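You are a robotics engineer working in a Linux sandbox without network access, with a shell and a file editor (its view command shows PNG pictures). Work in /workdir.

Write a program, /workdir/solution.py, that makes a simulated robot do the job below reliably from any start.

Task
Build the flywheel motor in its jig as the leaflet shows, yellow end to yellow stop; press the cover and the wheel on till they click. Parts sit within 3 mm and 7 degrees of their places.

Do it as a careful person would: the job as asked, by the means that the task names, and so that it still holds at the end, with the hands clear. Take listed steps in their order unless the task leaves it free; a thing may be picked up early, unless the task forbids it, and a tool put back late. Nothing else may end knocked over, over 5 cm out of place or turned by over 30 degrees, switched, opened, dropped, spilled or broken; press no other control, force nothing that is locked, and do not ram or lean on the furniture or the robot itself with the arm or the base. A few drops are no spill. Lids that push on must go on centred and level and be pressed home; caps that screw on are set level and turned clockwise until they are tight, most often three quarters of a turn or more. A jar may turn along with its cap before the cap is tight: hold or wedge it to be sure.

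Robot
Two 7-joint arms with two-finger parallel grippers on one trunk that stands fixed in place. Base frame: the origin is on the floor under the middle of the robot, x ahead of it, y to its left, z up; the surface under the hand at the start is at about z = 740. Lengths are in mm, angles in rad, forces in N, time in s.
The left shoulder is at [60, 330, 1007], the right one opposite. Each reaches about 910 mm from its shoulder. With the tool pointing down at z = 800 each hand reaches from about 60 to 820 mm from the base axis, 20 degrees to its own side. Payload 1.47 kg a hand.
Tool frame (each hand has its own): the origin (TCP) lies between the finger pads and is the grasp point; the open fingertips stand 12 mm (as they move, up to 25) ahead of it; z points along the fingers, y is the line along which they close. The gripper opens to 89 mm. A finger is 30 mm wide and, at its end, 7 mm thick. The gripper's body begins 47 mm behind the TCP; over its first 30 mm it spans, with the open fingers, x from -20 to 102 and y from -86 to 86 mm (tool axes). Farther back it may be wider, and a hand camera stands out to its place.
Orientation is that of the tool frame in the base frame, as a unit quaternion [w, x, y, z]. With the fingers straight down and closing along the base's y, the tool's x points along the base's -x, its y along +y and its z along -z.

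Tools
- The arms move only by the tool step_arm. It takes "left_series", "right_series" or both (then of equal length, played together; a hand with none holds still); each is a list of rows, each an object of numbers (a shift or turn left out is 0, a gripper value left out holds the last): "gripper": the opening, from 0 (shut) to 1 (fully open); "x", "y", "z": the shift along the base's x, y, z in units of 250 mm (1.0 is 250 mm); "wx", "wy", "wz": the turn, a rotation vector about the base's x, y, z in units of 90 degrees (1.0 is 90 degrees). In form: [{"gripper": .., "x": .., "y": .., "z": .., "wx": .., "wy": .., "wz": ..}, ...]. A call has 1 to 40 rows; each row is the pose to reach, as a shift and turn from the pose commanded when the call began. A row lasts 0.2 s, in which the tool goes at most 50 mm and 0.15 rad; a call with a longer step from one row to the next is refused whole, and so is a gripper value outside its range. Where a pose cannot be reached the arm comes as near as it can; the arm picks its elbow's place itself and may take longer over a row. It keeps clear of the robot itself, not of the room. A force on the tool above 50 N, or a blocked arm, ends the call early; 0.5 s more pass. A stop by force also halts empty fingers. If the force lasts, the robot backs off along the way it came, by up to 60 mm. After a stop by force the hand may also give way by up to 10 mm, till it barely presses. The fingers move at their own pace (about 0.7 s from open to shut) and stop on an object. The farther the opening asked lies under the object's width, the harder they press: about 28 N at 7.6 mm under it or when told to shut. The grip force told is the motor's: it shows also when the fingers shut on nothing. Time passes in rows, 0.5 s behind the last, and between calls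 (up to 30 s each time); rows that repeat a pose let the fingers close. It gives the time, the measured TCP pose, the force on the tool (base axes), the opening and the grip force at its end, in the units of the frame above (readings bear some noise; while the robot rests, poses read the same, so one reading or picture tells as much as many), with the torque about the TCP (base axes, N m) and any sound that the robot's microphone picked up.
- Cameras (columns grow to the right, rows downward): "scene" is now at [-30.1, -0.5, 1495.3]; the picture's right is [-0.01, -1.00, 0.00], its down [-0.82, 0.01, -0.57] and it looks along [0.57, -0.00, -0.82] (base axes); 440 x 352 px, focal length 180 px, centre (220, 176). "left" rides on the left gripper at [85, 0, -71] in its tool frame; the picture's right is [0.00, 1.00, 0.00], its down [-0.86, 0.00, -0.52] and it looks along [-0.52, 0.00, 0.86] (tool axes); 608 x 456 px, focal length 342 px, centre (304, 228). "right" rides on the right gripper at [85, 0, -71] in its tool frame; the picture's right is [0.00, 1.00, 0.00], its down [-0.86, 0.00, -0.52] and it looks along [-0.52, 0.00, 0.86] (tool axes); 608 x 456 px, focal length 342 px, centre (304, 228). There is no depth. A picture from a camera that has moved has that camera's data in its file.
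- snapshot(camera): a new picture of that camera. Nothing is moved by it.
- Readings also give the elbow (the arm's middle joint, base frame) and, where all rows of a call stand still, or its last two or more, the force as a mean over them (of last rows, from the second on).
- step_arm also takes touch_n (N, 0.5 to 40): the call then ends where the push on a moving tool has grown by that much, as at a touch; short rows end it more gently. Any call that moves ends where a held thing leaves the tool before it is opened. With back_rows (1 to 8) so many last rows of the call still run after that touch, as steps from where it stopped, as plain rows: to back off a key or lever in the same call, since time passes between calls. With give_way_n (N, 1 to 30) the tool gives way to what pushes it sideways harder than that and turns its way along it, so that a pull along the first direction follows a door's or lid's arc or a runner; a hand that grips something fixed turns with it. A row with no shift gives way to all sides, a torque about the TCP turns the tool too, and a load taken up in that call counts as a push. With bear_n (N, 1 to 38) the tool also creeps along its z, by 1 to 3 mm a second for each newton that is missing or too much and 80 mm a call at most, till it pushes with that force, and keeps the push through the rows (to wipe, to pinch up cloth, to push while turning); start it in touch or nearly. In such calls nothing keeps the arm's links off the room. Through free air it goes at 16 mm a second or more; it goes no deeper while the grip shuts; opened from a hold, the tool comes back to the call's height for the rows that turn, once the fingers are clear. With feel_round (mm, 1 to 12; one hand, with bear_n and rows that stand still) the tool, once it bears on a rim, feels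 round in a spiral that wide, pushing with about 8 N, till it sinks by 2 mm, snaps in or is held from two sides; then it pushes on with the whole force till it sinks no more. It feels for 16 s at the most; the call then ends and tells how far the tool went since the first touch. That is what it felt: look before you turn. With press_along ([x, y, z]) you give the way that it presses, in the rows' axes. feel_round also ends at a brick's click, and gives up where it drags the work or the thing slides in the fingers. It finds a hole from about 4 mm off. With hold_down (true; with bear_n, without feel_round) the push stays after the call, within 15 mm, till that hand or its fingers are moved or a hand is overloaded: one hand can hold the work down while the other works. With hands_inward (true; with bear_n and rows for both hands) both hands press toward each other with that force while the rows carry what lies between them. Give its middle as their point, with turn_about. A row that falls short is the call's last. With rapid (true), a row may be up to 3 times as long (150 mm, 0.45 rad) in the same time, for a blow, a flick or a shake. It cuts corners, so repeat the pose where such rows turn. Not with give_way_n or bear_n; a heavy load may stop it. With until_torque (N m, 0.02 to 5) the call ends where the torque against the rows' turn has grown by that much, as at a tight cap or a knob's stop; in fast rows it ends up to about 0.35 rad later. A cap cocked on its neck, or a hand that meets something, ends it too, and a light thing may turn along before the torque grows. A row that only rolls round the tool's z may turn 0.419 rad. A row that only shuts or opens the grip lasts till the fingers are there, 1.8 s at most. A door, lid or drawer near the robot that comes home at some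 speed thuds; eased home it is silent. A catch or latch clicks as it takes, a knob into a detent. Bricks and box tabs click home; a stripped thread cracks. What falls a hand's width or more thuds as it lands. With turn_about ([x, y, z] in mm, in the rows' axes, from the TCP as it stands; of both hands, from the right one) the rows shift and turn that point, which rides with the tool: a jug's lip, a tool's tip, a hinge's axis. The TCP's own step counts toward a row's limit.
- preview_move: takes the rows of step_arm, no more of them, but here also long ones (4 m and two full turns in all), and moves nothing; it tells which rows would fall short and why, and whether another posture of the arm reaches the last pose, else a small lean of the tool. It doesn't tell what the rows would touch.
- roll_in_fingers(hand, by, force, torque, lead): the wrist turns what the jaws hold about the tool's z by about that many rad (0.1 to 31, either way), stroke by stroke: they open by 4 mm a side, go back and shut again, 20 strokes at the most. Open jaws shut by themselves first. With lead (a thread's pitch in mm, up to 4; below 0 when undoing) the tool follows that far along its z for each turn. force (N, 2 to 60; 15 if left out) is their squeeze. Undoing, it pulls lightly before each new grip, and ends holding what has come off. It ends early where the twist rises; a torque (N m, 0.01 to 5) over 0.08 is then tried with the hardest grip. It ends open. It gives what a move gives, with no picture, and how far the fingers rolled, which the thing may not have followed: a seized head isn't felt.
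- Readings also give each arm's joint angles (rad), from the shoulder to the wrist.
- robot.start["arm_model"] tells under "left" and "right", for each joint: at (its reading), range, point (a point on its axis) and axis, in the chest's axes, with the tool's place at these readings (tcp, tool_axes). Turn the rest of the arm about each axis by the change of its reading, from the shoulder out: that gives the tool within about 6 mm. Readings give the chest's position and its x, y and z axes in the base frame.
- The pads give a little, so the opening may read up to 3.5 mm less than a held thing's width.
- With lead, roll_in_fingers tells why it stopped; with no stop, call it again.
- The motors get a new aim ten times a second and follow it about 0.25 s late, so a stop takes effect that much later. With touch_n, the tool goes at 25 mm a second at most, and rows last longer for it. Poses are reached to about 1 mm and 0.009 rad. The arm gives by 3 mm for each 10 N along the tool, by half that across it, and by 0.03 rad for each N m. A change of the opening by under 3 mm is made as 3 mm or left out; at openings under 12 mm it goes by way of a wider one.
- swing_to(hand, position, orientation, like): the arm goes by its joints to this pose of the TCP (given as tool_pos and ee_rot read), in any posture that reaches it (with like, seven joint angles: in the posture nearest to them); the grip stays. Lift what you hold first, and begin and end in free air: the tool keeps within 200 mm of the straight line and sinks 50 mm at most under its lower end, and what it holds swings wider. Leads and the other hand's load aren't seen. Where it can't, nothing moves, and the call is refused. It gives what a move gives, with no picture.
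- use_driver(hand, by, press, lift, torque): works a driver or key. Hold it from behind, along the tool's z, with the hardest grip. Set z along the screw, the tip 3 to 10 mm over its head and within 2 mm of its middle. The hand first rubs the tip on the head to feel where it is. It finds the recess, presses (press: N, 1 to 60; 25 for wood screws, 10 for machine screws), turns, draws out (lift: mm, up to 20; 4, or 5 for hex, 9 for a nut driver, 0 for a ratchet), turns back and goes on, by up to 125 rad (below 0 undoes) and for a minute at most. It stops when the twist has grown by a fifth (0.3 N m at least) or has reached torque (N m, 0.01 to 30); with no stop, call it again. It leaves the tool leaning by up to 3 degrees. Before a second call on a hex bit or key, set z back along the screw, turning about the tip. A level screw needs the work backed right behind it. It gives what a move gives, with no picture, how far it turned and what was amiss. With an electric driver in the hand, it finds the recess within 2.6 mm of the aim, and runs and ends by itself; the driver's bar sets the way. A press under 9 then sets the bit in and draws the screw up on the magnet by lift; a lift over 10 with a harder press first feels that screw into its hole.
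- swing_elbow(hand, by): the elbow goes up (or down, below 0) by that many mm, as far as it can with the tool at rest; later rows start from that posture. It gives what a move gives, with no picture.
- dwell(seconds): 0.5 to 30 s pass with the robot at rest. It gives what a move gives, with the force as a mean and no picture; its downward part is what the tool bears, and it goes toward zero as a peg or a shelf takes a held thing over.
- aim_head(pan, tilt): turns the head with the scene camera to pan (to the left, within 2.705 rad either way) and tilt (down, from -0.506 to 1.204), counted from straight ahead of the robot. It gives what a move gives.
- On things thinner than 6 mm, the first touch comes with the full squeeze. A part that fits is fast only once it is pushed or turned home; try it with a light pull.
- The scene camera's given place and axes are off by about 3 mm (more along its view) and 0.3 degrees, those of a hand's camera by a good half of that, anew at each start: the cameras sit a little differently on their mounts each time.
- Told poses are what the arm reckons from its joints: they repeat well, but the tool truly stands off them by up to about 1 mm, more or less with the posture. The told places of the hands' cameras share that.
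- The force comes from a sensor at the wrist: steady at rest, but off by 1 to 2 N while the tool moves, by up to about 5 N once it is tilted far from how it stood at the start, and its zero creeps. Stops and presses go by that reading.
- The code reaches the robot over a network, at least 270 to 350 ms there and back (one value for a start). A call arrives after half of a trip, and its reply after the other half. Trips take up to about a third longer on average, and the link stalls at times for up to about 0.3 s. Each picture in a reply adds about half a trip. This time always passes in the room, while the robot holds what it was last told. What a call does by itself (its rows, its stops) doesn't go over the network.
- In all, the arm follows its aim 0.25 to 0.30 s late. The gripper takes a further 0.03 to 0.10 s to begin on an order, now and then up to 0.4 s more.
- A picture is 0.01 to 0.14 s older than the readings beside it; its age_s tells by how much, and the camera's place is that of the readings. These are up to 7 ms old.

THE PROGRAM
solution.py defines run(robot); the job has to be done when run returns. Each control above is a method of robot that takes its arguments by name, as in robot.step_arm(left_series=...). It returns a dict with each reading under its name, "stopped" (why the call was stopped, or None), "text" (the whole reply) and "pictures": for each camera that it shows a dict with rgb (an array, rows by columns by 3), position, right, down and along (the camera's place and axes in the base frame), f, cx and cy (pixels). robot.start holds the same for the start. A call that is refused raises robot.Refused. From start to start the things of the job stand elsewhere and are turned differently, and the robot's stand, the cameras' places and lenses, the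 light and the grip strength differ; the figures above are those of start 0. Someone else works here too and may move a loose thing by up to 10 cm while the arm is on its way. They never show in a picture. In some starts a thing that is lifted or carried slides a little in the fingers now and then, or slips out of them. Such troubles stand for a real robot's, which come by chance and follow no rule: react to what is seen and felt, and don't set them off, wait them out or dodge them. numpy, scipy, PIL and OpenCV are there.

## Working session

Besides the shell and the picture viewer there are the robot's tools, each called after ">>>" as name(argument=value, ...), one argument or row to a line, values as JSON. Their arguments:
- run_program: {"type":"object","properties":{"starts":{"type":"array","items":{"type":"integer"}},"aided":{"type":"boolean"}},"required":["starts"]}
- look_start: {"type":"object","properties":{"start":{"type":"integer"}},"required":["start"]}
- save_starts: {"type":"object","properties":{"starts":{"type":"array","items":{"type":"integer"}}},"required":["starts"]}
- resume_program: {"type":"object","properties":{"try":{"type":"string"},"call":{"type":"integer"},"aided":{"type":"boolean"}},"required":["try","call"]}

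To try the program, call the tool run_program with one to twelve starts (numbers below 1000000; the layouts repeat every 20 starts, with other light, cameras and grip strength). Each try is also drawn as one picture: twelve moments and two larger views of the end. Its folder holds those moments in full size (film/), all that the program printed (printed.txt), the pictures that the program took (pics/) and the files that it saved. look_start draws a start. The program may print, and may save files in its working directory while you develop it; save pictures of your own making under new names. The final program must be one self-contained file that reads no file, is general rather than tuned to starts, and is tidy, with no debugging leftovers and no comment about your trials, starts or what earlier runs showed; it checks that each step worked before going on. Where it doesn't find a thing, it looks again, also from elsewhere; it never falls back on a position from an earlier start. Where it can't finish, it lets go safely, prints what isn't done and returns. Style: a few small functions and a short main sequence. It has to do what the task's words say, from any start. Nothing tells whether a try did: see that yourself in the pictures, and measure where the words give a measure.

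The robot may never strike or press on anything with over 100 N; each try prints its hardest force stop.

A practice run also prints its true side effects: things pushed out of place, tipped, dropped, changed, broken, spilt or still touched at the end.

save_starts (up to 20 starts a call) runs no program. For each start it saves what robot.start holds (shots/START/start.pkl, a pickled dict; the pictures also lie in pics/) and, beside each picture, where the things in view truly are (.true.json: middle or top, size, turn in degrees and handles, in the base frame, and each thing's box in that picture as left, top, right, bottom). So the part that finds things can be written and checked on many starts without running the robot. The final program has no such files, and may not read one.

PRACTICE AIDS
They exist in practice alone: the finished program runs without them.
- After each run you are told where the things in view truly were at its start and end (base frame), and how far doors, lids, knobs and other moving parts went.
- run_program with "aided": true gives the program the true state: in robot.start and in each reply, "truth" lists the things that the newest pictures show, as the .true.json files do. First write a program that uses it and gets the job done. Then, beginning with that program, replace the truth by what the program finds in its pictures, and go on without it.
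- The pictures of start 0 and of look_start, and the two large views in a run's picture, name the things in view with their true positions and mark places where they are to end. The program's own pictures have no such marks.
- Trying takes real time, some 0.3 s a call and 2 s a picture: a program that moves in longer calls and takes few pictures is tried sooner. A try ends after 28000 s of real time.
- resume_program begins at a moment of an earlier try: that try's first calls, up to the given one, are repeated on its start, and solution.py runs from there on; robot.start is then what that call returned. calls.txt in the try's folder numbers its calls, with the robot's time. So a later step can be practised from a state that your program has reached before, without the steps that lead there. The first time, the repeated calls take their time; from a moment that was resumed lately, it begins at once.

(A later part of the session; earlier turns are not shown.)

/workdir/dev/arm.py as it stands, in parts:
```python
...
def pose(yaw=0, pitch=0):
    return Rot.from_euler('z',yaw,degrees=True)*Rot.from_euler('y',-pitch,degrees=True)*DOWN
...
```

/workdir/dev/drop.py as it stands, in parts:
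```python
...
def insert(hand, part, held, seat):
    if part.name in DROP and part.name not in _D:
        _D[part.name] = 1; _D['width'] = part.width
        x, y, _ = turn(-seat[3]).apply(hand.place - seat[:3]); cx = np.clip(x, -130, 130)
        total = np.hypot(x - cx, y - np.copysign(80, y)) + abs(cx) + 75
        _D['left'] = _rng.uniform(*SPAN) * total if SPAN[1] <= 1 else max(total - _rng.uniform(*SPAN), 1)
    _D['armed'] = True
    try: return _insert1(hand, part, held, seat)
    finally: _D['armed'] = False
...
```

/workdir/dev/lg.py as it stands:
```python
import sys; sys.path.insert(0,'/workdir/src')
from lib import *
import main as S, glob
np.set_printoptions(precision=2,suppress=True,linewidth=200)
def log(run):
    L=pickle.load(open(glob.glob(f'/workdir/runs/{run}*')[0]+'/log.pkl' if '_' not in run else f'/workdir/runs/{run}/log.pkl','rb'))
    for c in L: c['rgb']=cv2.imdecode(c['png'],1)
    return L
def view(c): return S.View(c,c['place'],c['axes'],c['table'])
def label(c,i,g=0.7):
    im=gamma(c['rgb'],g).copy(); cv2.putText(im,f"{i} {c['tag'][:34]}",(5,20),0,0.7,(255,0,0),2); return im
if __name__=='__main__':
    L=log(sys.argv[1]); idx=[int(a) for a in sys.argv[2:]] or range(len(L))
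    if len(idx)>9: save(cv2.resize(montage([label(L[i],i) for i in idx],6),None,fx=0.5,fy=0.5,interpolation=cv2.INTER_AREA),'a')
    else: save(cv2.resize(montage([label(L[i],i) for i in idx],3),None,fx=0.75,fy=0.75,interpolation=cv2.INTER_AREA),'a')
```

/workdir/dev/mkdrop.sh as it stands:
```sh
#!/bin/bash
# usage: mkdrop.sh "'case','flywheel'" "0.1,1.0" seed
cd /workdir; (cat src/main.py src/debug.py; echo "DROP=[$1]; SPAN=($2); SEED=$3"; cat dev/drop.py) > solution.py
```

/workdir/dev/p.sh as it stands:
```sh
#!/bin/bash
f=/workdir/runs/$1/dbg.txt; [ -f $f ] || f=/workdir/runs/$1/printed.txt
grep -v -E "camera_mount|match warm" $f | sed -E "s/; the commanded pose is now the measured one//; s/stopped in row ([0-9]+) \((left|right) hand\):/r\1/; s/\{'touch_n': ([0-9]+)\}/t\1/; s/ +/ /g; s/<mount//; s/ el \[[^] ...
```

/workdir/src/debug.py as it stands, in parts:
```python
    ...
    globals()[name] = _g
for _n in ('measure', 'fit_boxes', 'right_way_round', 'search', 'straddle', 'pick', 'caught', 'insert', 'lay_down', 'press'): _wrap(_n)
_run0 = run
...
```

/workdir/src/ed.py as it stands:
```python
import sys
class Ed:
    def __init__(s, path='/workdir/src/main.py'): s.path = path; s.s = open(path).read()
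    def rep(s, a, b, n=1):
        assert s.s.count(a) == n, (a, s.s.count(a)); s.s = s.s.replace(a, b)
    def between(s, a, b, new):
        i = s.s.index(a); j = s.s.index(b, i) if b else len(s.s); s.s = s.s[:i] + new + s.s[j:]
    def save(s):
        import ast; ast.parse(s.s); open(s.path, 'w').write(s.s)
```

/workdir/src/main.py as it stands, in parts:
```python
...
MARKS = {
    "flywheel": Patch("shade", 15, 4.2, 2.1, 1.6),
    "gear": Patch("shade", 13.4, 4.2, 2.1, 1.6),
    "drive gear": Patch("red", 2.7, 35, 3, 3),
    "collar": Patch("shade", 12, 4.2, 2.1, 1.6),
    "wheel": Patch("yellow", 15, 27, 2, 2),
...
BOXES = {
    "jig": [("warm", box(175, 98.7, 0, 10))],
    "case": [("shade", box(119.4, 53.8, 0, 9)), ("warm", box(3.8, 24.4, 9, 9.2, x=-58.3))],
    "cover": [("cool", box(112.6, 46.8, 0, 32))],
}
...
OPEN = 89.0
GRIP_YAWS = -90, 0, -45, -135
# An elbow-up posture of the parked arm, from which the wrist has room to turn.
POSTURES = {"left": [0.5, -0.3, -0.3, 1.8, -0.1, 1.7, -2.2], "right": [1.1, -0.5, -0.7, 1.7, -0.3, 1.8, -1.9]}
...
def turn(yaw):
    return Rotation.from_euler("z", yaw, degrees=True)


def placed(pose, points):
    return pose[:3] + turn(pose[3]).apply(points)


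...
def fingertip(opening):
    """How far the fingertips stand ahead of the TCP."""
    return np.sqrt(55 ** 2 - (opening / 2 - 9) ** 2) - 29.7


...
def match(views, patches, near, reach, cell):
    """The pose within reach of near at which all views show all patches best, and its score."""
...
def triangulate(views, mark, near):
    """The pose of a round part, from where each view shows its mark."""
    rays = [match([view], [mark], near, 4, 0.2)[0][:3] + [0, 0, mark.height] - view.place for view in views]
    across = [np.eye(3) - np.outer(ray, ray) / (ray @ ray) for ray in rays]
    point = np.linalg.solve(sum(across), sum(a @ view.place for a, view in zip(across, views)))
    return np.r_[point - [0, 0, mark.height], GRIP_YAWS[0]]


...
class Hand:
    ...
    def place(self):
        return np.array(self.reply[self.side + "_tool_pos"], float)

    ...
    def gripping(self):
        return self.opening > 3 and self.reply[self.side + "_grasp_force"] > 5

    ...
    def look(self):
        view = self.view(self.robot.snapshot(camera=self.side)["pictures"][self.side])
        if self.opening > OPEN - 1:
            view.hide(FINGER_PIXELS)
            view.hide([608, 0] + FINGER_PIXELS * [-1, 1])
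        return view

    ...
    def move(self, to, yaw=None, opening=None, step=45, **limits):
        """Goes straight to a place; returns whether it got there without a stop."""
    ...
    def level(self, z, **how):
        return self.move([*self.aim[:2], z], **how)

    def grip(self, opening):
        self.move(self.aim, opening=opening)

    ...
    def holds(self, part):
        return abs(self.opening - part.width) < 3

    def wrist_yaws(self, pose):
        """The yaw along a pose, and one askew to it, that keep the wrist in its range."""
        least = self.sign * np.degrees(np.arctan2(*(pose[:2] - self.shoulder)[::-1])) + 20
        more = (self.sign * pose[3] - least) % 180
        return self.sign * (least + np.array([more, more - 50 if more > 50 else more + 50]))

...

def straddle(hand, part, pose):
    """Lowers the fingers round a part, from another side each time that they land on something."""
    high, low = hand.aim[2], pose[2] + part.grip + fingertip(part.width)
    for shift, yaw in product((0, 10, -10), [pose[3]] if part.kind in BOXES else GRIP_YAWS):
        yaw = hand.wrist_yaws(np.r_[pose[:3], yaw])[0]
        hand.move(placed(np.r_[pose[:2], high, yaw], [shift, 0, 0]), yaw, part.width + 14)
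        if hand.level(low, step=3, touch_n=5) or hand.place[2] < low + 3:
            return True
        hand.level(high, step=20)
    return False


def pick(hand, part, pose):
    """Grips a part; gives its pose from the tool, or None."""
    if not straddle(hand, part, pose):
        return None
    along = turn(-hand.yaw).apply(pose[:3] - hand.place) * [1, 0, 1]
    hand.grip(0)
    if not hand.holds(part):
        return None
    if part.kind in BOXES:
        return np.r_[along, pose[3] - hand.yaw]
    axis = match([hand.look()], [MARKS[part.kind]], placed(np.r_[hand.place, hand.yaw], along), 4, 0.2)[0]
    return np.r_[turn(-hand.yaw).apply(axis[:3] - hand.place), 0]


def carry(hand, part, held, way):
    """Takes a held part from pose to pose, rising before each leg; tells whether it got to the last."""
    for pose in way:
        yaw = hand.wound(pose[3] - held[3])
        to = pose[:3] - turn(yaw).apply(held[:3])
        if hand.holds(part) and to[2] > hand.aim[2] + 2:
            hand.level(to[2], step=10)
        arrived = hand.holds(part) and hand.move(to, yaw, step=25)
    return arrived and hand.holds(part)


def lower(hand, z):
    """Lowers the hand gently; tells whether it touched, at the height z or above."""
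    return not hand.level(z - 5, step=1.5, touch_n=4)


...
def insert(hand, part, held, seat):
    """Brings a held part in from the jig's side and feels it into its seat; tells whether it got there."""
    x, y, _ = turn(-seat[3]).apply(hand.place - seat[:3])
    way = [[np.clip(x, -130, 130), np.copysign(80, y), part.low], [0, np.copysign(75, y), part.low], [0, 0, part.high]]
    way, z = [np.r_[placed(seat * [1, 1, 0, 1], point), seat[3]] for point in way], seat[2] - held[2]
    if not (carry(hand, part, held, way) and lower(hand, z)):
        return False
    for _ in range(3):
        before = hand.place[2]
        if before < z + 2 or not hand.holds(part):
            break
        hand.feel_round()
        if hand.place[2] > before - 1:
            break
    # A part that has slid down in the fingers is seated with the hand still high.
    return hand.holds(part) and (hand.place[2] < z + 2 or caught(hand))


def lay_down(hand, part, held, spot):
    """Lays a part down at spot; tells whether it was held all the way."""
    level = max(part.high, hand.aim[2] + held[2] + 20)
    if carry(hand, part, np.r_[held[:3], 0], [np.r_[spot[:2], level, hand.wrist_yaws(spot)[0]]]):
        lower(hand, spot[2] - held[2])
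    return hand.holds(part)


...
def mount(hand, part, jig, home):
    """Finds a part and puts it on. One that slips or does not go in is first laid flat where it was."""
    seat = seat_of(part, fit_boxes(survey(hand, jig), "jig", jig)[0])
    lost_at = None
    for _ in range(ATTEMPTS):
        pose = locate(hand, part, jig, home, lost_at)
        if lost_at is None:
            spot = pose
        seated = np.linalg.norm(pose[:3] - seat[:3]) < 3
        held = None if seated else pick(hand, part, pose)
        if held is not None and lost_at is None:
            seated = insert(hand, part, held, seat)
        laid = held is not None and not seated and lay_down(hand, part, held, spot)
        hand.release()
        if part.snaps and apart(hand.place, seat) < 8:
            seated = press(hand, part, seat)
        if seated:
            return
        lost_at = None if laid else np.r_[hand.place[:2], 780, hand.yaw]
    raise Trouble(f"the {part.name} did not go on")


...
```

```bash
cd /workdir; python3 dev/dr.py 027 | cut -c1-420; dev/p.sh 027_start155 | awk '/forced/,/ZZZ/' | cut -c1-150 | sed -n 1,34p
```

```text
case ok | 150 forced #8 [591 252 755]f740t0 I740 I739 . P+ LT S #18 [562 329 755]f740t0 I740 . P+ insT
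flywheel ok | 150 forced #26 [627 -19 747]f740t0 I740 I741 . P+ LT S #33 [608 -218 751]f744t0 I744 . P+ insT
first gear ok | 150 forced #42 [628 -45 746]f740t0 I741 I740 . P+ LT S #49 [593 -275 750]f744t0 I743 . P+ insT
second gear ok | 150 forced #58 [474 -14 746]f740t0 I740 I740 . . P+ LT S #65 [541 -200 750]f744t0 I744 . P+ insT
drive gear ok | 150 forced #74 [604 -239 757]f744t0 I744 I745 . P+ LT S #81 [575 -333 757]f744t0 I744 . P+ insT
collar ok | 150 forced #90 [473 -43 746]f740t0 I740 I740 . P+ LT S #97 [525 -254 750]f744t0 I744 . P+ insT
cover FAILED the cover did not go | 150 forced #107 [443 11 761]f740t13 I747 I744 . P- #111 [446 8 761]f740t14 I746 I745 . P- #115 [450 4 764]f740t90 I744 I750 . P- #119 [449 -2 764]f740t90 I762 I750 I740 . P- #125 [450 -13 764]f740t90 I751 I747 . P- #129 [451 -18 764]f740t90 I755 I758 . P- #133 [451 -20 764]f740t90 I750 I747 . P-
wheel ok | 150 forced #143 [472 -125 747]f740t0 I739 I739 . P+ LT S #150 [510 -310 751]f744t0 I744 . P+ insT pressT
case ok | 152 forced #6 [687 154 755]f740t0 I734 I741 . P+ LT S #12 [707 221 755]f740t0 I740 . P+ insT
flywheel ok | 152 forced #20 [674 24 747]f740t0 I740 I740 . P+ LT S #27 [651 -160 751]f744t0 I743 . P+ insT
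first gear ok | 152 forced #36 [682 -108 762]f756t0 I755 I756 . P+ LT S #43 [665 -219 750]f744t0 I744 . P+ insT
second gear ok | 152 forced #52 [521 -86 746]f740t0 I740 I740 . P+ LT S #59 [585 -176 750]f744t0 I744 . P+ insT
drive gear ok | 152 forced #68 [677 -194 757]f744t0 I743 I744 . P+ LT S #75 [673 -279 757]f744t0 I744 . P+ insT
collar ok | 152 forced #84 [524 26 746]f740t0 I740 I740 . P+ LT S #91 [594 -230 750]f744t0 I744 . P+ insT
cover ok | 152 forced #99 [517 141 756]f740t0 I731 I744 . P+ LT S #105 [472 183 756]f740t0 I740 . P+ insT pressT
wheel ok | 152 forced #113 [675 -148 751]f744t0 I743 I743 . . . . . . . . P+ LT S #120 [609 -286 751]f744t0 I743 . P+ insT pressT
case ok | 154 forced #6 [677 178 755]f740t0 I741 I740 . P+ LT S #12 [675 247 755]f740t0 I740 . P+ insT
flywheel ok | 154 forced #20 [678 -132 763]f756t0 I757 I756 . P+ LT S #27 [675 -177 751]f744t0 I744 . P+ insT
first gear ok | 154 forced #36 [679 -33 746]f740t0 I740 I740 . P+ LT S #43 [608 -170 750]f744t0 I744 . P+ insT
second gear ok | 154 forced #52 [676 -158 750]f744t0 I745 I744 . P+ LT S #59 [668 -238 750]f744t0 I744 . P+ insT
drive gear FAILED the drive gear  | 154 forced #68 [685 -100 749]f726t122 I760 I754 . P- #72 [697 -103 749]f727t122 I743 I750 . . P- #76 [720 -126 749]f728t122 I748 I748 . P- #80 [707 -116 749]f723t122 I746 I744 . P- #84 [700 -116 749]f725t122 I740 I-
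collar ok | 154 forced #102 [520 -85 746]f740t0 I741 I740 . P+ LT S #109 [594 -227 750]f744t0 I745 . P+ insT
cover ok | 154 forced #117 [524 31 756]f740t0 I742 I739 . P+ LT S #123 [479 222 756]f740t0 I740 . P+ insT pressT
wheel FAILED the wheel is not to  | 154 forced #131 [515 -182 755]f739t23 I744 I750 . P- #135 [512 -182 757]f738t29 I751 I751 . P- #139 [510 -184 757]f736t29 I751 I751 . P- #143 [507 -185 757]f736t30 I745 I750 . P- #147 [506 -185 757]f735t33 I746 I750 . P- #151 [504 -185 758]f735t34 I745 I749 . P- #155 [497 -184 763]f735t90 I-
case FAILED the case did not go o | 155 forced #10 [471 -55 755]f740t0 I738 I739 . . . P- I737 I738 . . . P- I739 I738 . . . P- I737 I739 . . . P- I739 I739 . . . P- I739 I740 . . . P- I738 I740 . . . P-
case FAILED the case did not go o | 157 forced #6 [628 7 755]f740t0 I740 I742 . . . P- I743 I742 . P- #14 [628 9 755]f740t0 I742 I739 . . . P- I742 I742 . . . P- I742 I741 . . . P- I742 I741 . . . P- I741 I741 . . . P-
case FAILED the case did not go o | 159 forced #6 [480 -43 761]f740t13 I743 I747 . P- #10 [473 -44 761]f740t11 I746 I746 . P- #14 [464 -44 755]f740t0 I740 I740 . . . P- I733 I740 . . . P- I739 I740 . . . P- I733 I740 . . . P- I733 I739 . . . P-
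 73 l case:carry<insert<insert to [475.4 -90.7 804.1] yaw 89.8 err [-0.2 -0.3 -0.3] F [0.0, 0.1, 0.2] op 0.0/23 STOP the held thing left the tool (for
 insert case False
 lay_down case False
 74 l case:level<travel<inspect to [475.2 -91. 850. ] yaw 89.8 err [0.3 0. 0.3] F [0.0, 0.0, 0.1] op 0.0/22 
 77 l case:travel<inspect<locate to [475.2 -91. 850. ] yaw 39.8 err [0.2 0.4 0.7] F [0.1, 0.2, 0.0] op 88.9/0 
 look 10 case:inspect<locate TRUE [471 -55 755] foot 740 yaw -91 tilt 0
 80 l case:inspect<locate to [475.3 -90.8 850.3] yaw 89.8 err [ 0.1 -0.3 0.2] F [0.0, 0.2, 0.1] op 88.9/0 
 look 11 case:inspect<locate TRUE [471 -55 755] foot 740 yaw -91 tilt 0
 fit_boxes case [472.81 -55.07 737.99 88.01] 0.58
 fit_boxes case [472.81 -55.07 738. 88. ] 0.6
 measure case [472.81 -55.07 738. 88. ]
 86 l case:travel<inspect<locate to [472.8 -55.1 850. ] yaw 38.0 err [-0.1 0.2 -0.2] F [-0.1, -0.1, 0.0] op 88.9/0 
 88 l case:travel<inspect<locate to [472.8 -55.1 808. ] yaw 38.0 err [-0.2 0.3 0.3] F [0.0, 0.0, 0.0] op 88.9/0 
 look 12 case:inspect<locate TRUE [471 -55 755] foot 740 yaw -91 tilt 0
 92 l case:inspect<locate to [472.7 -55. 808.1] yaw 88.0 err [ 0.3 0.2 -0.1] F [0.0, 0.0, -0.1] op 88.9/0 
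 look 13 case:inspect<locate TRUE [471 -55 755] foot 740 yaw -91 tilt 0
 fit_boxes case [472.28 -55.47 739.08 89.04] 0.52
 fit_boxes case [472.22 -55.41 739.01 89.11] 0.53
 measure case [472.22 -55.41 739.01 89.11]
 97 l case:straddle<pick to [472.2 -55.4 808.1] yaw 89.1 err [ 0.4 -0.5 -0. ] F [0.0, 0.1, 0.1] op 67.9/0 
 101 l case:level<straddle<pick to [472.2 -55.4 762.8] yaw 89.1 err [1.2 0. 6.7] F [-1.0, 0.2, 1.6] op 67.9/0 t5 STOP r17 touch 
 103 l case:level<straddle<pick to [472.2 -55.4 808.1] yaw 89.1 err [ 1.5 0. -0.3] F [0.1, 0.1, 0.1] op 67.9/0 
 105 l case:straddle<pick to [472.4 -45.4 808.1] yaw 89.1 err [ 1.2 0.1 -0.5] F [0.0, 0.0, 0.1] op 67.9/0 
 109 l case:level<straddle<pick to [472.4 -45.4 762.8] yaw 89.1 err [1.8 0.1 6.5] F [-0.7, 0.4, 2.2] op 67.9/0 t5 STOP r16 touch 
 110 l case:level<straddle<pick to [472.4 -45.4 808.1] yaw 89.1 err [ 1.3 -0.2 -0.2] F [0.1, 0.1, 0.1] op 67.9/0 
 112 l case:straddle<pick to [472.1 -65.4 808.1] yaw 89.1 err [ 1.5 -0.4 -0.4] F [0.0, 0.1, 0.0] op 67.9/0 
 116 l case:level<straddle<pick to [472.1 -65.4 762.8] yaw 89.1 err [2.4 0.2 6.6] F [-0.9, 0.1, 1.6] op 67.9/0 t5 STOP r17 touch 
 118 l case:level<straddle<pick to [472.1 -65.4 808.1] yaw 89.1 err [ 2.7 -0.1 -0.3] F [0.0, 0.1, 0.1] op 67.9/0 
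 straddle case False
 pick case None
 120 l case:level<travel<inspect to [472.1 -65.4 850. ] yaw 89.1 err [ 2.9 0.3 -0.5] F [-0.1, 0.1, 0.0] op 67.9/0 
 122 l case:travel<inspect<locate to [474.8 -65.5 850. ] yaw 39.1 err [ 2.8 0.3 -0.5] F [0.0, 0.1, 0.1] op 88.9/0 
 look 14 case:inspect<locate TRUE [471 -55 755] foot 740 yaw -91 tilt 0
 126 l case:inspect<locate to [475.9 -65.4 849.8] yaw 89.1 err [ 1.8 -0.1 0. ] F [0.0, 0.0, 0.1] op 88.9/0 
```

```bash
cd /workdir; f() { dev/p.sh $1 | awk "/$2.*forced|$2.*\(for/,/RESULT/" | grep -E "measure|level<straddle|grip<|straddle<pick|look.*inspect" | sed -E 's/:inspect<locate//; s/ [lr] (cover|wheel|case)//' | cut -c1-130 | uniq -f2 | head -$3; echo; }; f 027_start150 cover 24; f 027_start154 wheel 18; f 027_start159 case 18; python3 dev/lg.py 027_start150 109 110 113 114 117 118
```

```text
 look 107 cover TRUE [443 11 761] foot 740 yaw -136 tilt 13
 measure cover [441.49 10.97 746.68 43.82]
 look 109 cover TRUE [443 11 761] foot 740 yaw -136 tilt 13
 measure cover [445.52 9.32 743.65 43.84]
 892:straddle<pick to [445.5 9.3 816.5] yaw 43.8 err [ 0.2 0.1 -0.1] F [-0.4, 0.3, -0.4] op 60.8/0 
 896:level<straddle<pick to [445.5 9.3 779. ] yaw 43.8 err [-0.1 0.2 -0.3] F [0.0, 0.3, -0.3] op 60.8/0 t5 
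 897:grip<pick to [445.5 9.3 779. ] yaw 43.8 err [ 0.1 0.1 -0. ] F [-0.1, 0.2, -0.3] op 51.7/28 
 899:grip<release to [445.5 9.3 779. ] yaw 43.8 err [ 0.1 0.1 -0. ] F [-0.1, 0.3, -0.3] op 62.4/0 
 look 111 cover TRUE [446 8 761] foot 740 yaw -136 tilt 14
 measure cover [447.98 5.42 745.61 44.23]
 look 113 cover TRUE [446 8 761] foot 740 yaw -136 tilt 14
 measure cover [448.87 4.89 745.47 44.13]
 921:straddle<pick to [448.9 4.9 815.5] yaw 44.1 err [0.1 0.2 0.3] F [-0.3, 0.1, -0.3] op 60.3/0 
 924:level<straddle<pick to [448.9 4.9 780.8] yaw 44.1 err [-0.1 0.4 -0.2] F [-0.4, 0.3, -0.1] op 60.3/0 t5 
 926:grip<pick to [448.9 4.9 780.8] yaw 44.1 err [-0.6 0.3 -0.2] F [-3.0, 0.4, 0.3] op 31.6/28 
 928:grip<release to [448.9 4.9 780.8] yaw 44.1 err [0.4 0.5 0.1] F [-0.5, 0.2, -0.3] op 42.4/0 
 look 115 cover TRUE [450 4 764] foot 740 yaw -135 tilt 90
 measure cover [464.18 2.31 744.47 45.15]
 look 117 cover TRUE [450 4 764] foot 740 yaw -135 tilt 90
 measure cover [453.94 1.27 750.31 44.48]
 950:straddle<pick to [453.9 1.3 814.6] yaw 44.5 err [0.1 0.8 0. ] F [0.0, 0.3, -0.5] op 60.8/0 
 953:level<straddle<pick to [453.9 1.3 785.7] yaw 44.5 err [ 0.5 0.2 -0.1] F [-0.3, 0.3, -0.3] op 60.8/0 t5 
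 955:grip<pick to [453.9 1.3 785.7] yaw 44.5 err [-1.7 -0.1 0.4] F [-4.1, 1.0, 1.4] op 32.1/27 
 957:grip<release to [453.9 1.3 785.7] yaw 44.5 err [-1.8 -0.1 0.4] F [-0.4, 0.2, -0.4] op 42.8/0 

 look 20 flywheel TRUE [ 678 -132 763] foot 756 yaw -104 tilt 0
 measure flywheel [ 677.71 -131.68 756.66 -90. ]
 look 22 flywheel TRUE [ 678 -132 763] foot 756 yaw -104 tilt 0
 measure flywheel [ 677.7 -132.1 756.03 -90. ]
 220 r flywheel:straddle<pick to [ 677.7 -132.1 826.5] yaw -90.0 err [0.3 0.4 0.1] F [0.0, -0.1, 0.1] op 24.8/0 
 224 r flywheel:level<straddle<pick to [ 677.7 -132.1 787.7] yaw -90.0 err [ 0.3 -0.1 -0.3] F [0.2, -0.1, 0.5] op 24.8/0 t5 
 226 r flywheel:grip<pick to [ 677.7 -132.1 787.7] yaw -90.0 err [ 0.3 0. -0.1] F [0.4, 0.1, 0.4] op 10.7/28 
 239 r flywheel:grip<release to [ 674.6 -178. 775.5] yaw -90.0 err [0.1 0.3 0. ] F [0.2, 0.2, 0.5] op 21.5/0 
 look 27 flywheel TRUE [ 675 -177 751] foot 744 yaw -104 tilt 0
 measure flywheel [ 674.86 -177.47 744.4 -90. ]
 262 r flywheel:straddle<pick to [ 674.9 -177.5 813.8] yaw -90.0 err [0.4 0.5 0.1] F [0.3, 0.1, 0.3] op 24.4/0 
 266 r flywheel:level<straddle<pick to [ 674.9 -177.5 776.1] yaw -90.0 err [0.2 0.2 0. ] F [0.1, 0.1, 0.2] op 24.4/0 t5 
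 268 r flywheel:grip<pick to [ 674.9 -177.5 776.1] yaw -90.0 err [0.2 0.2 0.2] F [-0.2, 0.2, 0.1] op 10.7/28 
 286 r flywheel:grip<release to [599.8 44.3 786. ] yaw -90.0 err [0.3 0.1 0. ] F [0.2, 0.1, 0.2] op 21.5/0 
 look 131 wheel TRUE [ 515 -182 755] foot 739 yaw -93 tilt 23
 measure wheel [ 511.28 -180.93 744.05 -90. ]
 look 133 wheel TRUE [ 515 -182 755] foot 739 yaw -93 tilt 23
 measure wheel [ 513.18 -180.59 750.22 -90. ]

 look 6 case TRUE [480 -43 761] foot 740 yaw -90 tilt 13
 measure case [481.32 -41.96 743.2 89.61]
 look 8 case TRUE [480 -43 761] foot 740 yaw -90 tilt 13
 measure case [482.78 -42.57 747.21 90.59]
 98:straddle<pick to [482.8 -42.6 813.4] yaw 90.6 err [ 0. -0. 0.3] F [0.2, 0.0, 0.2] op 67.6/0 
 102:level<straddle<pick to [482.8 -42.6 771. ] yaw 90.6 err [-0.4 -0.4 0.2] F [0.1, 0.2, 0.2] op 67.6/0 t5 
 104:grip<pick to [482.8 -42.6 771. ] yaw 90.8 err [ 1.8 -0.6 3.3] F [1.6, 0.1, 4.1] op 32.3/28 
 106:grip<release to [484.6 -43.2 774.3] yaw 90.8 err [-1.7 -0.3 -0.7] F [-0.4, -0.3, 3.2] op 43.3/0 
 look 10 case TRUE [473 -44 761] foot 740 yaw -89 tilt 11
 measure case [474.44 -43.49 745.95 92.63]
 look 12 case TRUE [473 -44 761] foot 740 yaw -89 tilt 11
 measure case [475.42 -43.73 746.25 92.22]
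 131:straddle<pick to [475.4 -43.7 816. ] yaw 92.2 err [-0.3 -0.2 -0.1] F [0.0, 0.2, 0.3] op 67.6/0 
 135:level<straddle<pick to [475.4 -43.7 770. ] yaw 92.2 err [ 0.3 -0.3 -0.3] F [0.7, -0.1, 0.3] op 67.6/0 t5 
 137:grip<pick to [475.4 -43.7 770. ] yaw 92.2 err [-0. -0.3 1. ] F [-0.4, -0.7, 2.3] op 32.1/27 
 139:grip<release to [475.4 -43.7 770. ] yaw 92.2 err [-1.4 0.3 -1.7] F [-2.2, 0.1, -1.4] op 42.4/0 
 look 14 case TRUE [464 -44 755] foot 740 yaw -87 tilt 0
 measure case [463.35 -45.14 740. 92.57]
```

View /workdir/view/a.png

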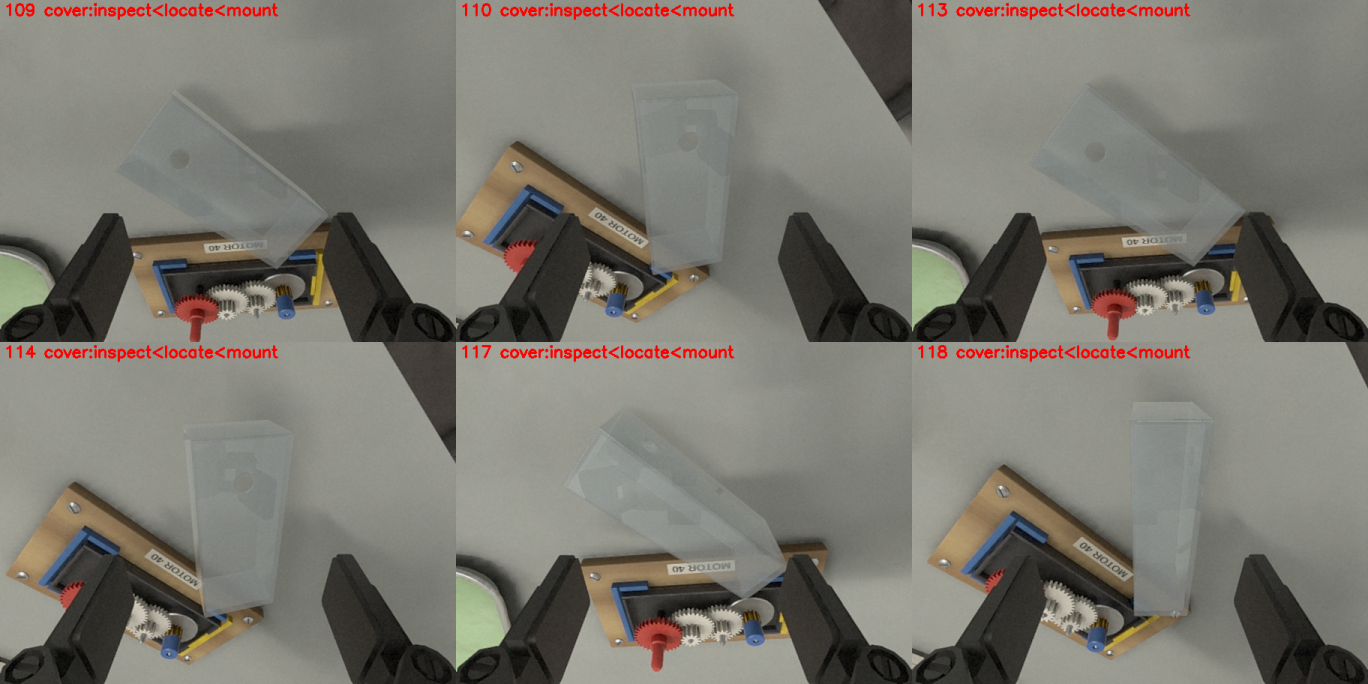

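```bash
cd /workdir/src; python3 - <<'EOF'
from ed import Ed
e = Ed()
e.rep('''GRIP_YAWS = -90, 0, -45, -135
''', '''GRIP_YAW = -90
''')
e.rep('GRIP_YAWS[0]', 'GRIP_YAW', 2)
e.rep('return self.opening > 3 and', 'return self.opening > 1 and')
e.between('def straddle(', 'def carry(', '''def straddle(hand, part, pose):
    """Lowers the fingers round a part. Where they land on something beside a round one, tries its other sides."""
    high, low = hand.aim[2], pose[2] + part.grip + fingertip(part.width)
    sides = [] if part.kind in BOXES else list(product((0, 10, -10), (0, 90, 45, -45)))
    for shift, twist in sides + [(0, 0)]:
        yaw = hand.wrist_yaws(pose + [0, 0, 0, twist])[0]
        if hand.aim[2] < high:
            hand.level(high, step=20)
        hand.move(placed(np.r_[pose[:2], high, yaw], [shift, 0, 0]), yaw, part.width + 14)
        if hand.level(low, step=3, touch_n=5) or hand.place[2] < low + 3:
            return


def pick(hand, part, pose):
    """Grips a part; gives its pose from the tool, or None."""
    straddle(hand, part, pose)
    along = turn(-hand.yaw).apply(pose[:3] - hand.place) * [1, 0, 1]
    hand.grip(0)
    if not hand.gripping:
        return None
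    if part.kind in BOXES:
        return np.r_[along, pose[3] - hand.yaw]
    axis = match([hand.look()], [MARKS[part.kind]], placed(np.r_[hand.place, hand.yaw], along), 4, 0.2)[0]
    return np.r_[turn(-hand.yaw).apply(axis[:3] - hand.place), 0]


''')
e.rep('''        if hand.holds(part) and to[2] > hand.aim[2] + 2:
            hand.level(to[2], step=10)
        arrived = hand.holds(part) and hand.move(to, yaw, step=25)
    return arrived and hand.holds(part)
''', '''        if hand.gripping and to[2] > hand.aim[2] + 2:
            hand.level(to[2], step=10)
        arrived = hand.gripping and hand.move(to, yaw, step=25)
    return arrived and hand.gripping
''')
e.rep('def carry(hand, part, held, way):', 'def carry(hand, held, way):')
e.rep('carry(hand, part, held, way) and', 'carry(hand, held, way) and')
e.rep('carry(hand, part, np.r_', 'carry(hand, np.r_')
e.rep('''        lower(hand, spot[2] - held[2])
    return hand.holds(part)''', '''        lower(hand, spot[2] - held[2] - 10)
    return hand.gripping''')
e.rep('''    way = [[np.clip(x, -130, 130), np.copysign(80, y), part.low], [0, np.copysign(75, y), part.low], [0, 0, part.high]]
''', '''    beside = np.copysign(75 + part.width / 2, y)
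    way = [np.clip(x, -130, 130), beside, part.low], [0, beside, part.low], [0, 0, part.high]
''')
e.rep('if held is not None and lost_at is None:', 'if hand.holds(part) and lost_at is None:')
e.save()
s=open('/workdir/dev/drop.py').read()
s=s.replace("np.copysign(80, y)) + abs(cx) + 75","np.copysign(75 + part.width / 2, y)) + abs(cx) + 75 + part.width / 2")
open('/workdir/dev/drop.py','w').write(s)
d=open('debug.py').read().replace("'straddle', ","")
open('debug.py','w').write(d)
EOF
grep -n "def mount" -A22 main.py; cd ..; dev/mkdrop.sh "'case','flywheel','first gear','second gear','drive gear','collar','cover','wheel'" "0.1,1.0" 2
```

```text
617:def mount(hand, part, jig, home):
618-    """Finds a part and puts it on. One that slips or does not go in is first laid flat where it was."""
619-    seat = seat_of(part, fit_boxes(survey(hand, jig), "jig", jig)[0])
620-    lost_at = None
621-    for _ in range(ATTEMPTS):
622-        pose = locate(hand, part, jig, home, lost_at)
623-        if lost_at is None:
624-            spot = pose
625-        seated = np.linalg.norm(pose[:3] - seat[:3]) < 3
626-        held = None if seated else pick(hand, part, pose)
627-        if hand.holds(part) and lost_at is None:
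628-            seated = insert(hand, part, held, seat)
629-        laid = held is not None and not seated and lay_down(hand, part, held, spot)
630-        hand.release()
631-        if part.snaps and apart(hand.place, seat) < 8:
632-            seated = press(hand, part, seat)
633-        if seated:
634-            return
635-        lost_at = None if laid else np.r_[hand.place[:2], 780, hand.yaw]
636-    raise Trouble(f"the {part.name} did not go on")
637-
638-
639-def run(robot):
```

>>> run_program(
  starts=[160,161,162,163,164,165,175,177],
  aided=true,
)

```text
start 160: the program ran to its end; ended at 1108 s after 564 calls; force stops 0; side effects: none; picture: runs/028_start160/film.png
truly, at the start (base frame, mm): motor case middle [421.0, -2.0, 755.0], turned -55.0 degrees; flywheel middle [491.0, -183.0, 751.0], turned -59.0 degrees; double gear middle [525.0, -233.0, 750.0], turned -19.0 degrees; double gear middle [435.0, -220.0, 750.0], turned 21.0 degrees; drive gear middle [553.0, -286.0, 757.0], turned 61.0 degrees; collar middle [462.0, -268.0, 750.0], turned -59.0 degrees; motor cover middle [534.0, 201.0, 756.0], turned 123.0 degrees; road wheel middle [494.0, -317.0, 751.0], turned -59.0 degrees; gear tray middle [495.0, -251.0, 748.0], turned -59.0 degrees
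truly, at the end (base frame, mm): motor case middle [550.0, 10.0, 765.0], turned -90.0 degrees; drive gear middle [550.0, -24.0, 784.0], turned 56.0 degrees; motor cover middle [550.0, 10.0, 769.0], turned -90.0 degrees; road wheel middle [550.0, -24.0, 794.0], turned -59.0 degrees; gear tray middle [493.0, -249.0, 748.0], turned -59.0 degrees
Stopped: end of practice. Not mounted: wheel

start 161: the program ran to its end; ended at 1605 s after 726 calls; force stops 0; side effects: none; picture: runs/028_start161/film.png
truly, at the start (base frame, mm): motor case middle [573.0, 144.0, 755.0], turned 103.0 degrees; flywheel middle [584.0, -246.0, 751.0], turned -94.0 degrees; double gear middle [581.0, -306.0, 750.0], turned -54.0 degrees; double gear middle [516.0, -243.0, 750.0], turned -14.0 degrees; drive gear middle [573.0, -366.0, 757.0], turned 26.0 degrees; collar middle [511.0, -298.0, 750.0], turned -94.0 degrees; motor cover middle [540.0, 279.0, 756.0], turned 8.0 degrees; road wheel middle [507.0, -356.0, 751.0], turned -94.0 degrees; gear tray middle [546.0, -303.0, 748.0], turned -94.0 degrees
truly, at the end (base frame, mm): motor case middle [550.0, -41.0, 765.0], turned -90.0 degrees; double gear middle [549.0, -52.0, 772.0], turned -64.0 degrees; double gear middle [553.0, -30.0, 767.0], turned -25.0 degrees; drive gear middle [550.0, -75.0, 784.0], turned 31.0 degrees; motor cover middle [550.0, -41.0, 769.0], turned -90.0 degrees; road wheel middle [490.0, -345.0, 751.0], turned -151.0 degrees
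Stopped: end of practice. Not mounted: wheel

start 162: the program ran to its end; ended at 2753 s after 1221 calls; force stops 0; side effects: none; picture: runs/028_start162/film.png
truly, at the start (base frame, mm): motor case middle [579.0, 129.0, 755.0], turned 26.0 degrees; flywheel middle [440.0, -279.0, 751.0], turned -71.0 degrees; double gear middle [461.0, -335.0, 750.0], turned -31.0 degrees; double gear middle [376.0, -303.0, 750.0], turned 9.0 degrees; drive gear middle [477.0, -393.0, 757.0], turned 49.0 degrees; collar middle [393.0, -355.0, 750.0], turned -71.0 degrees; motor cover middle [400.0, 77.0, 756.0], turned -21.0 degrees; road wheel middle [413.0, -411.0, 751.0], turned -71.0 degrees; gear tray middle [428.0, -346.0, 748.0], turned -71.0 degrees
truly, at the end (base frame, mm): motor case middle [472.0, -362.0, 762.0], turned -76.0 degrees; flywheel middle [463.0, -330.0, 757.0], turned -53.0 degrees; double gear middle [380.0, -186.0, 746.0], turned -117.0 degrees; double gear middle [398.0, -323.0, 750.0], turned 22.0 degrees; drive gear middle [512.0, -386.0, 757.0], turned 55.0 degrees; collar middle [394.0, -354.0, 750.0], turned -52.0 degrees; motor cover middle [401.0, 76.0, 756.0], turned -21.0 degrees; road wheel middle [418.0, -413.0, 751.0], turned -168.0 degrees; gear tray middle [429.0, -347.0, 748.0], turned -71.0 degrees
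Stopped: end of practice. Not mounted: wheel

start 163: the program ran to its end; ended at 1357 s after 626 calls; force stops 0; side effects: none; picture: runs/028_start163/film.png
truly, at the start (base frame, mm): motor case middle [540.0, 305.0, 755.0], turned 156.0 degrees; flywheel middle [606.0, -159.0, 751.0], turned -109.0 degrees; double gear middle [589.0, -217.0, 750.0], turned -69.0 degrees; double gear middle [541.0, -139.0, 750.0], turned -29.0 degrees; drive gear middle [567.0, -273.0, 757.0], turned 11.0 degrees; collar middle [523.0, -191.0, 750.0], turned -109.0 degrees; motor cover middle [513.0, 154.0, 756.0], turned 64.0 degrees; road wheel middle [505.0, -247.0, 751.0], turned -109.0 degrees; gear tray middle [556.0, -206.0, 748.0], turned -109.0 degrees
truly, at the end (base frame, mm): motor case middle [601.0, 10.0, 765.0], turned -90.0 degrees; flywheel middle [601.0, 43.0, 761.0], turned 148.0 degrees; double gear middle [603.0, 21.0, 767.0], turned -67.0 degrees; double gear middle [599.0, -2.0, 772.0], turned -108.0 degrees; drive gear middle [601.0, -25.0, 784.0], turned 13.0 degrees; motor cover middle [601.0, 10.0, 769.0], turned -90.0 degrees; road wheel middle [601.0, -25.0, 794.0], turned -12.0 degrees
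Stopped: end of practice. Not mounted: wheel

start 164: the program ran to its end; ended at 995 s after 470 calls; force stops 0; side effects: none; picture: runs/028_start164/film.png
truly, at the start (base frame, mm): motor case middle [594.0, 216.0, 755.0], turned -1.0 degrees; flywheel middle [672.0, -216.0, 751.0], turned -125.0 degrees; double gear middle [639.0, -266.0, 750.0], turned -85.0 degrees; double gear middle [615.0, -178.0, 750.0], turned -45.0 degrees; drive gear middle [602.0, -313.0, 757.0], turned -5.0 degrees; collar middle [583.0, -223.0, 750.0], turned -125.0 degrees; motor cover middle [475.0, 318.0, 756.0], turned -151.0 degrees; road wheel middle [549.0, -271.0, 751.0], turned -125.0 degrees; gear tray middle [610.0, -246.0, 748.0], turned -125.0 degrees
truly, at the end (base frame, mm): motor case middle [600.0, 10.0, 765.0], turned -90.0 degrees; flywheel middle [679.0, 11.0, 749.0], turned 56.0 degrees; double gear middle [637.0, -266.0, 750.0], turned -86.0 degrees; double gear middle [615.0, -178.0, 750.0], turned -46.0 degrees; drive gear middle [600.0, -312.0, 757.0], turned -6.0 degrees; collar middle [582.0, -221.0, 750.0], turned -126.0 degrees; motor cover middle [600.0, 10.0, 769.0], turned -90.0 degrees; road wheel middle [538.0, -259.0, 751.0], turned -64.0 degrees
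Stopped: end of practice. Not mounted: wheel

start 165: the program ran to its end; ended at 1983 s after 910 calls; force stops 0; side effects: none; picture: runs/028_start165/film.png
truly, at the start (base frame, mm): motor case middle [584.0, 415.0, 755.0], turned -34.0 degrees; flywheel middle [598.0, -64.0, 751.0], turned -95.0 degrees; double gear middle [594.0, -124.0, 750.0], turned -55.0 degrees; double gear middle [530.0, -59.0, 750.0], turned -15.0 degrees; drive gear middle [586.0, -183.0, 757.0], turned 25.0 degrees; collar middle [524.0, -114.0, 750.0], turned -95.0 degrees; motor cover middle [429.0, 248.0, 756.0], turned 143.0 degrees; road wheel middle [519.0, -173.0, 751.0], turned -95.0 degrees; gear tray middle [559.0, -120.0, 748.0], turned -95.0 degrees; leaflet middle [811.0, 99.0, 873.0], turned -99.0 degrees
truly, at the end (base frame, mm): motor case middle [550.0, 110.0, 765.0], turned -90.0 degrees; collar middle [526.0, -116.0, 750.0], turned -109.0 degrees; motor cover middle [432.0, 247.0, 756.0], turned -35.0 degrees; road wheel middle [550.0, 75.0, 794.0], turned -97.0 degrees
Stopped: end of practice. Not mounted: wheel

start 175: the program ran to its end; ended at 1780 s after 817 calls; force stops 0; side effects: none; picture: runs/028_start175/film.png
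truly, at the start (base frame, mm): motor case middle [527.0, 246.0, 755.0], turned -109.0 degrees; flywheel middle [541.0, -271.0, 751.0], turned -101.0 degrees; double gear middle [532.0, -330.0, 750.0], turned -61.0 degrees; double gear middle [474.0, -260.0, 750.0], turned -21.0 degrees; drive gear middle [518.0, -389.0, 757.0], turned 19.0 degrees; collar middle [463.0, -314.0, 750.0], turned -101.0 degrees; motor cover middle [499.0, 76.0, 756.0], turned 50.0 degrees; road wheel middle [453.0, -372.0, 751.0], turned -101.0 degrees; gear tray middle [497.0, -324.0, 748.0], turned -101.0 degrees
truly, at the end (base frame, mm): motor case middle [550.0, -90.0, 765.0], turned -90.0 degrees; flywheel middle [550.0, -57.0, 761.0], turned -151.0 degrees; double gear middle [549.0, -102.0, 772.0], turned -19.0 degrees; double gear middle [553.0, -79.0, 767.0], turned -109.0 degrees; drive gear middle [550.0, -125.0, 784.0], turned 12.0 degrees; collar middle [567.0, -41.0, 759.0], turned -158.0 degrees; motor cover middle [550.0, -90.0, 771.0], turned -91.0 degrees; road wheel middle [550.0, -125.0, 794.0], turned -12.0 degrees; gear tray middle [497.0, -324.0, 748.0], turned -101.0 degrees
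Stopped: end of practice. Not mounted: wheel

start 177: the program ran to its end; ended at 1346 s after 643 calls; force stops 0; side effects: none; picture: runs/028_start177/film.png
truly, at the start (base frame, mm): motor case middle [665.0, 140.0, 755.0], turned -81.0 degrees; flywheel middle [596.0, -268.0, 751.0], turned -78.0 degrees; double gear middle [611.0, -326.0, 750.0], turned -38.0 degrees; double gear middle [530.0, -284.0, 750.0], turned 2.0 degrees; drive gear middle [621.0, -385.0, 757.0], turned 42.0 degrees; collar middle [541.0, -338.0, 750.0], turned -78.0 degrees; motor cover middle [437.0, 65.0, 756.0], turned 119.0 degrees; road wheel middle [555.0, -395.0, 751.0], turned -78.0 degrees; gear tray middle [577.0, -333.0, 748.0], turned -78.0 degrees
truly, at the end (base frame, mm): motor case middle [550.0, -40.0, 765.0], turned -90.0 degrees; flywheel middle [606.0, -296.0, 751.0], turned -70.0 degrees; double gear middle [648.0, -31.0, 748.0], turned 85.0 degrees; double gear middle [553.0, -29.0, 767.0], turned 3.0 degrees; drive gear middle [550.0, -74.0, 784.0], turned 38.0 degrees; collar middle [544.0, -338.0, 750.0], turned -67.0 degrees; motor cover middle [437.0, 64.0, 756.0], turned -62.0 degrees; road wheel middle [550.0, -74.0, 794.0], turned -77.0 degrees
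Stopped: end of practice. Not mounted: wheel
```

```bash
cd /workdir; python3 dev/dr.py 028 | grep -v -E "ok \| [0-9]+ forced #[0-9]+ \[[^]]*\]f7[0-9]+t0 (I7[0-9]+ )+(\. )+P\+ LT S #[0-9]+ \[[^]]*\]f74.t0 I7[0-9]+ \. P\+ insT( pressT)?$" | sed -E 's/FAILED the [a-z ]*/FAILED /; s/(\. ){5,}/..... /g' | cut -c1-330; python3 dev/dr.py 028 | wc -l
```

```text
collar ok | 160 forced #88 [465 -176 750]f744t0 I744 I744 . P+ LT S #95 [450 -212 750]f744t0 I745 I744 . P+ insT
case ok | 161 forced S #8 [575 143 755]f740t0 I740 . P+ insT
drive gear ok | 161 forced #64 [616 -69 758]f738t21 I747 I746 . P+ LT S #71 [573 -366 757]f744t0 I744 . P+ insT
collar ok | 161 forced #80 [450 -19 746]f740t0 I- S I741 . P+ LT S #89 [510 -297 750]f744t0 I745 . P+ insT
wheel FAILED | 161 forced pressF #111 [454 -64 747]f740t180 I- S I739 . P+ LT S #120 [506 -355 751]f744t180 I743 . P+ insF LT S #125 [505 -351 751]f744t180 I742 . P+ insF LT S #130 [504 -350 751]f744t180 I742 . P+ insF LT S #135 [502 -347 751]f744t180 I742 . P+ insF LT S #140 [500 -345 751]f744t180 I742 . P+ insF LT S #145 [494 
first gear FAILED | 162 forced #36 [390 -77 756]f736t90 I758 I761 . P+ LT S #43 [376 -303 750]f744t0 I744 . P+ insF LT S I744 . P+ insF LT S #53 [376 -303 750]f744t0 I744 . P+ insF LT S #58 [377 -302 750]f744t0 I744 . P+ insF LT S I744 . P+ insF LT S #68 [376 -303 750]f744t0 I744 . P+ insF LT
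second gear FAILED | 162 forced #79 [390 -77 756]f736t90 I740 #81 [419 -184 746]f740t0 I740 . P+ LT S #86 [399 -322 750]f744t0 I744 . P+ insF LT S #91 [399 -323 750]f744t0 I744 . P+ insF LT S I744 . P+ insF LT S #101 [399 -323 750]f744t0 I744 . P+ insF LT S #106 [398 -323 750]f744t0 I744 . P+ insF LT S I744 . P+ insF LT
drive gear FAILED | /workdir/runs/028_start162
collar FAILED | 162 forced #129 [487 -56 756]f750t0 I751 I750 . P+ LT S #136 [393 -355 750]f744t0 I744 . P+ insF LT S #141 [393 -354 750]f744t0 I745 . P+ insF LT S I744 . P+ insF LT S #151 [393 -354 750]f744t0 I744 . P+ insF LT S I744 . P+ insF LT S #161 [393 -354 750]f744t0 I744 . P+ insF LT
cover FAILED | 162 forced #169 [378 -104 756]f740t0 I- S I740 . P+ LT S #177 [400 77 756]f740t0 I740 . P+ insF LT S I740 . P+ insF LT S #185 [401 77 756]f740t0 I740 . P+ insF LT S #189 [401 76 756]f740t0 I740 . P+ insF LT S I740 . P+ insF LT S I740 . P+ insF LT
wheel FAILED | 162 forced pressF #205 [487 -122 761]f749t9 I749 I750 . P+ LT S #212 [412 -414 751]f744t0 I744 . . P+ insF LT S #217 [414 -414 751]f744t0 I743 . . P+ insF LT S #222 [415 -414 751]f744t0 I744 . . P+ insF LT S #227 [415 -414 751]f744t0 I743 . . P+ insF LT S #232 [417 -414 751]f744t0 I743 . . P+ insF LT S #237 [417 -
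case ok | 163 forced S #8 [573 290 755]f740t0 I740 . P+ insT
flywheel ok | 163 forced #18 [622 46 766]f751t18 I759 I758 . . P+ LT S #27 [605 -158 751]f744t0 I744 . P+ insT
first gear ok | 163 forced #36 [541 -139 750]f744t0 I744 #38 [574 -193 750]f744t0 I744 . P+ LT S #43 [589 -217 750]f744t0 I745 . P+ insT
second gear ok | 163 forced #52 [603 21 767]f761t0 I746 #54 [537 -1 752]f739t21 I745 . . P+ LT S #59 [540 -137 750]f744t0 I744 . P+ insT
wheel ok | 163 forced #113 [502 -176 752]f744t1 I743 I744 . . P+ LT S #120 [506 -247 751]f744t0 I743 . P+ insF LF #123 [490 -20 747]f740t0 I739 I738 . P+ LT S #130 [505 -245 751]f744t0 I743 . P+ insT pressT
flywheel FAILED | 164 forced #20 [667 51 753]f738t17 I745 I745 ..... P+ LF #25 [669 55 747]f740t0 I739 I741 . P+ LT S #32 [672 -217 751]f744t0 I744 . P+ insF LT
first gear FAILED | /workdir/runs/028_start164
second gear FAILED | /workdir/runs/028_start164
drive gear FAILED | /workdir/runs/028_start164
collar FAILED | /workdir/runs/028_start164
wheel FAILED | 164 forced pressF #58 [494 -18 747]f740t180 I- S I738 . P+ LT S #67 [548 -268 751]f744t180 I744 . P+ insT pressF #70 [599 -22 793]f785t180 I785 . P+ LT S #75 [542 -268 751]f744t180 I742 . P+ insF LT S #80 [542 -267 751]f744t180 I743 . P+ insF LT S #85 [542 -264 751]f744t180 I743 . P+ insF LT S #90 [540 -262 751]f7
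flywheel FAILED | 165 forced
second gear ok | 165 forced #46 [553 121 767]f761t0 I741 #48 [472 96 746]f740t0 I741 . P+ LT S #53 [530 -59 750]f744t0 I745 . P+ insT
collar FAILED | 165 forced #78 [468 43 746]f740t0 I742 I741 . P+ LT S #85 [524 -114 750]f744t0 I745 . P+ insF LT S #90 [524 -115 750]f744t0 I745 . P+ insF LT S #95 [525 -115 750]f744t0 I745 . P+ insF LT S #100 [525 -115 750]f744t0 I745 . P+ insF LT S #105 [525 -115 750]f744t0 I745 . P+ insF LT S #110 [526 -116 750]f744t0 I745 . 
cover FAILED | 165 forced pressF #118 [393 130 756]f740t180 I- S I742 . P+ LT S #138 [430 247 756]f740t180 I740 . P+ insF LT S I740 . P+ insF LT S #158 [431 247 756]f740t180 I740 . P+ insF LT S #168 [431 247 756]f740t180 I740 . P+ insF LT S #178 [430 247 756]f740t180 I740 . P+ insF LT S #188 [431 246 756]f740t180 I740 . P+ insF 
flywheel ok | 175 forced #24 [482 -52 752]f738t17 I744 I745 . . P+ LT S #33 [540 -270 751]f744t0 I744 . P+ insT
first gear ok | 175 forced #42 [484 -87 751]f739t19 I744 I744 . . P+ LT S #49 [476 -263 750]f744t0 I744 . P+ insT
second gear ok | 175 forced #58 [531 -101 764]f752t17 I757 I743 ..... P- #62 [530 -104 764]f752t17 I740 I745 ..... P- #66 [531 -106 764]f752t17 I740 I744 ..... P- #70 [531 -109 764]f752t16 I757 I757 ..... P+ LT S #77 [531 -333 750]f744t0 I744 . P+ insT
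collar ok | 175 forced #102 [489 -60 746]f738t90 I752 I748 . P- I750 I736 ..... P+ LT S #113 [467 -313 750]f742t90 I744 . P+ insT
cover FAILED | 175 forced #121 [451 -72 756]f740t0 I740 I740 . P+ LT S #127 [502 101 756]f740t0 I740 . P+ insT pressF #129 [552 -89 778]f753t9 I735 #131 [552 -90 778]f753t9 #132 [552 -87 776]f756t4 I-
first gear ok | 177 forced #38 [648 -31 748]f730t141 I758 I758 . P+ LT S #45 [530 -284 750]f744t0 I744 . P+ insT
second gear FAILED | /workdir/runs/028_start177
drive gear ok | 177 forced #63 [618 -77 758]f738t19 I744 I746 . P+ LT S #70 [621 -387 757]f744t0 I745 . P+ insT
collar FAILED | 177 forced #79 [532 -310 750]f744t0 I744 I744 . P+ LT S #86 [542 -338 750]f744t0 I744 . P+ insF LT S #91 [542 -338 750]f744t0 I744 . P+ insF LF #94 [469 -58 746]f740t0 I740 I740 . P+ LT S #101 [543 -338 750]f744t0 I744 . P+ insF LT S #106 [544 -338 750]f744t0 I744 . P+ insF LT S I745 . P+ insF LT
cover FAILED | 177 forced pressF #119 [409 -31 756]f740t180 I- S I741 . P+ LT
wheel ok | 177 forced #145 [589 -325 755]f742t9 I747 I743 . P+ LT S #152 [555 -393 751]f744t0 I744 . P+ insT pressT
64
```

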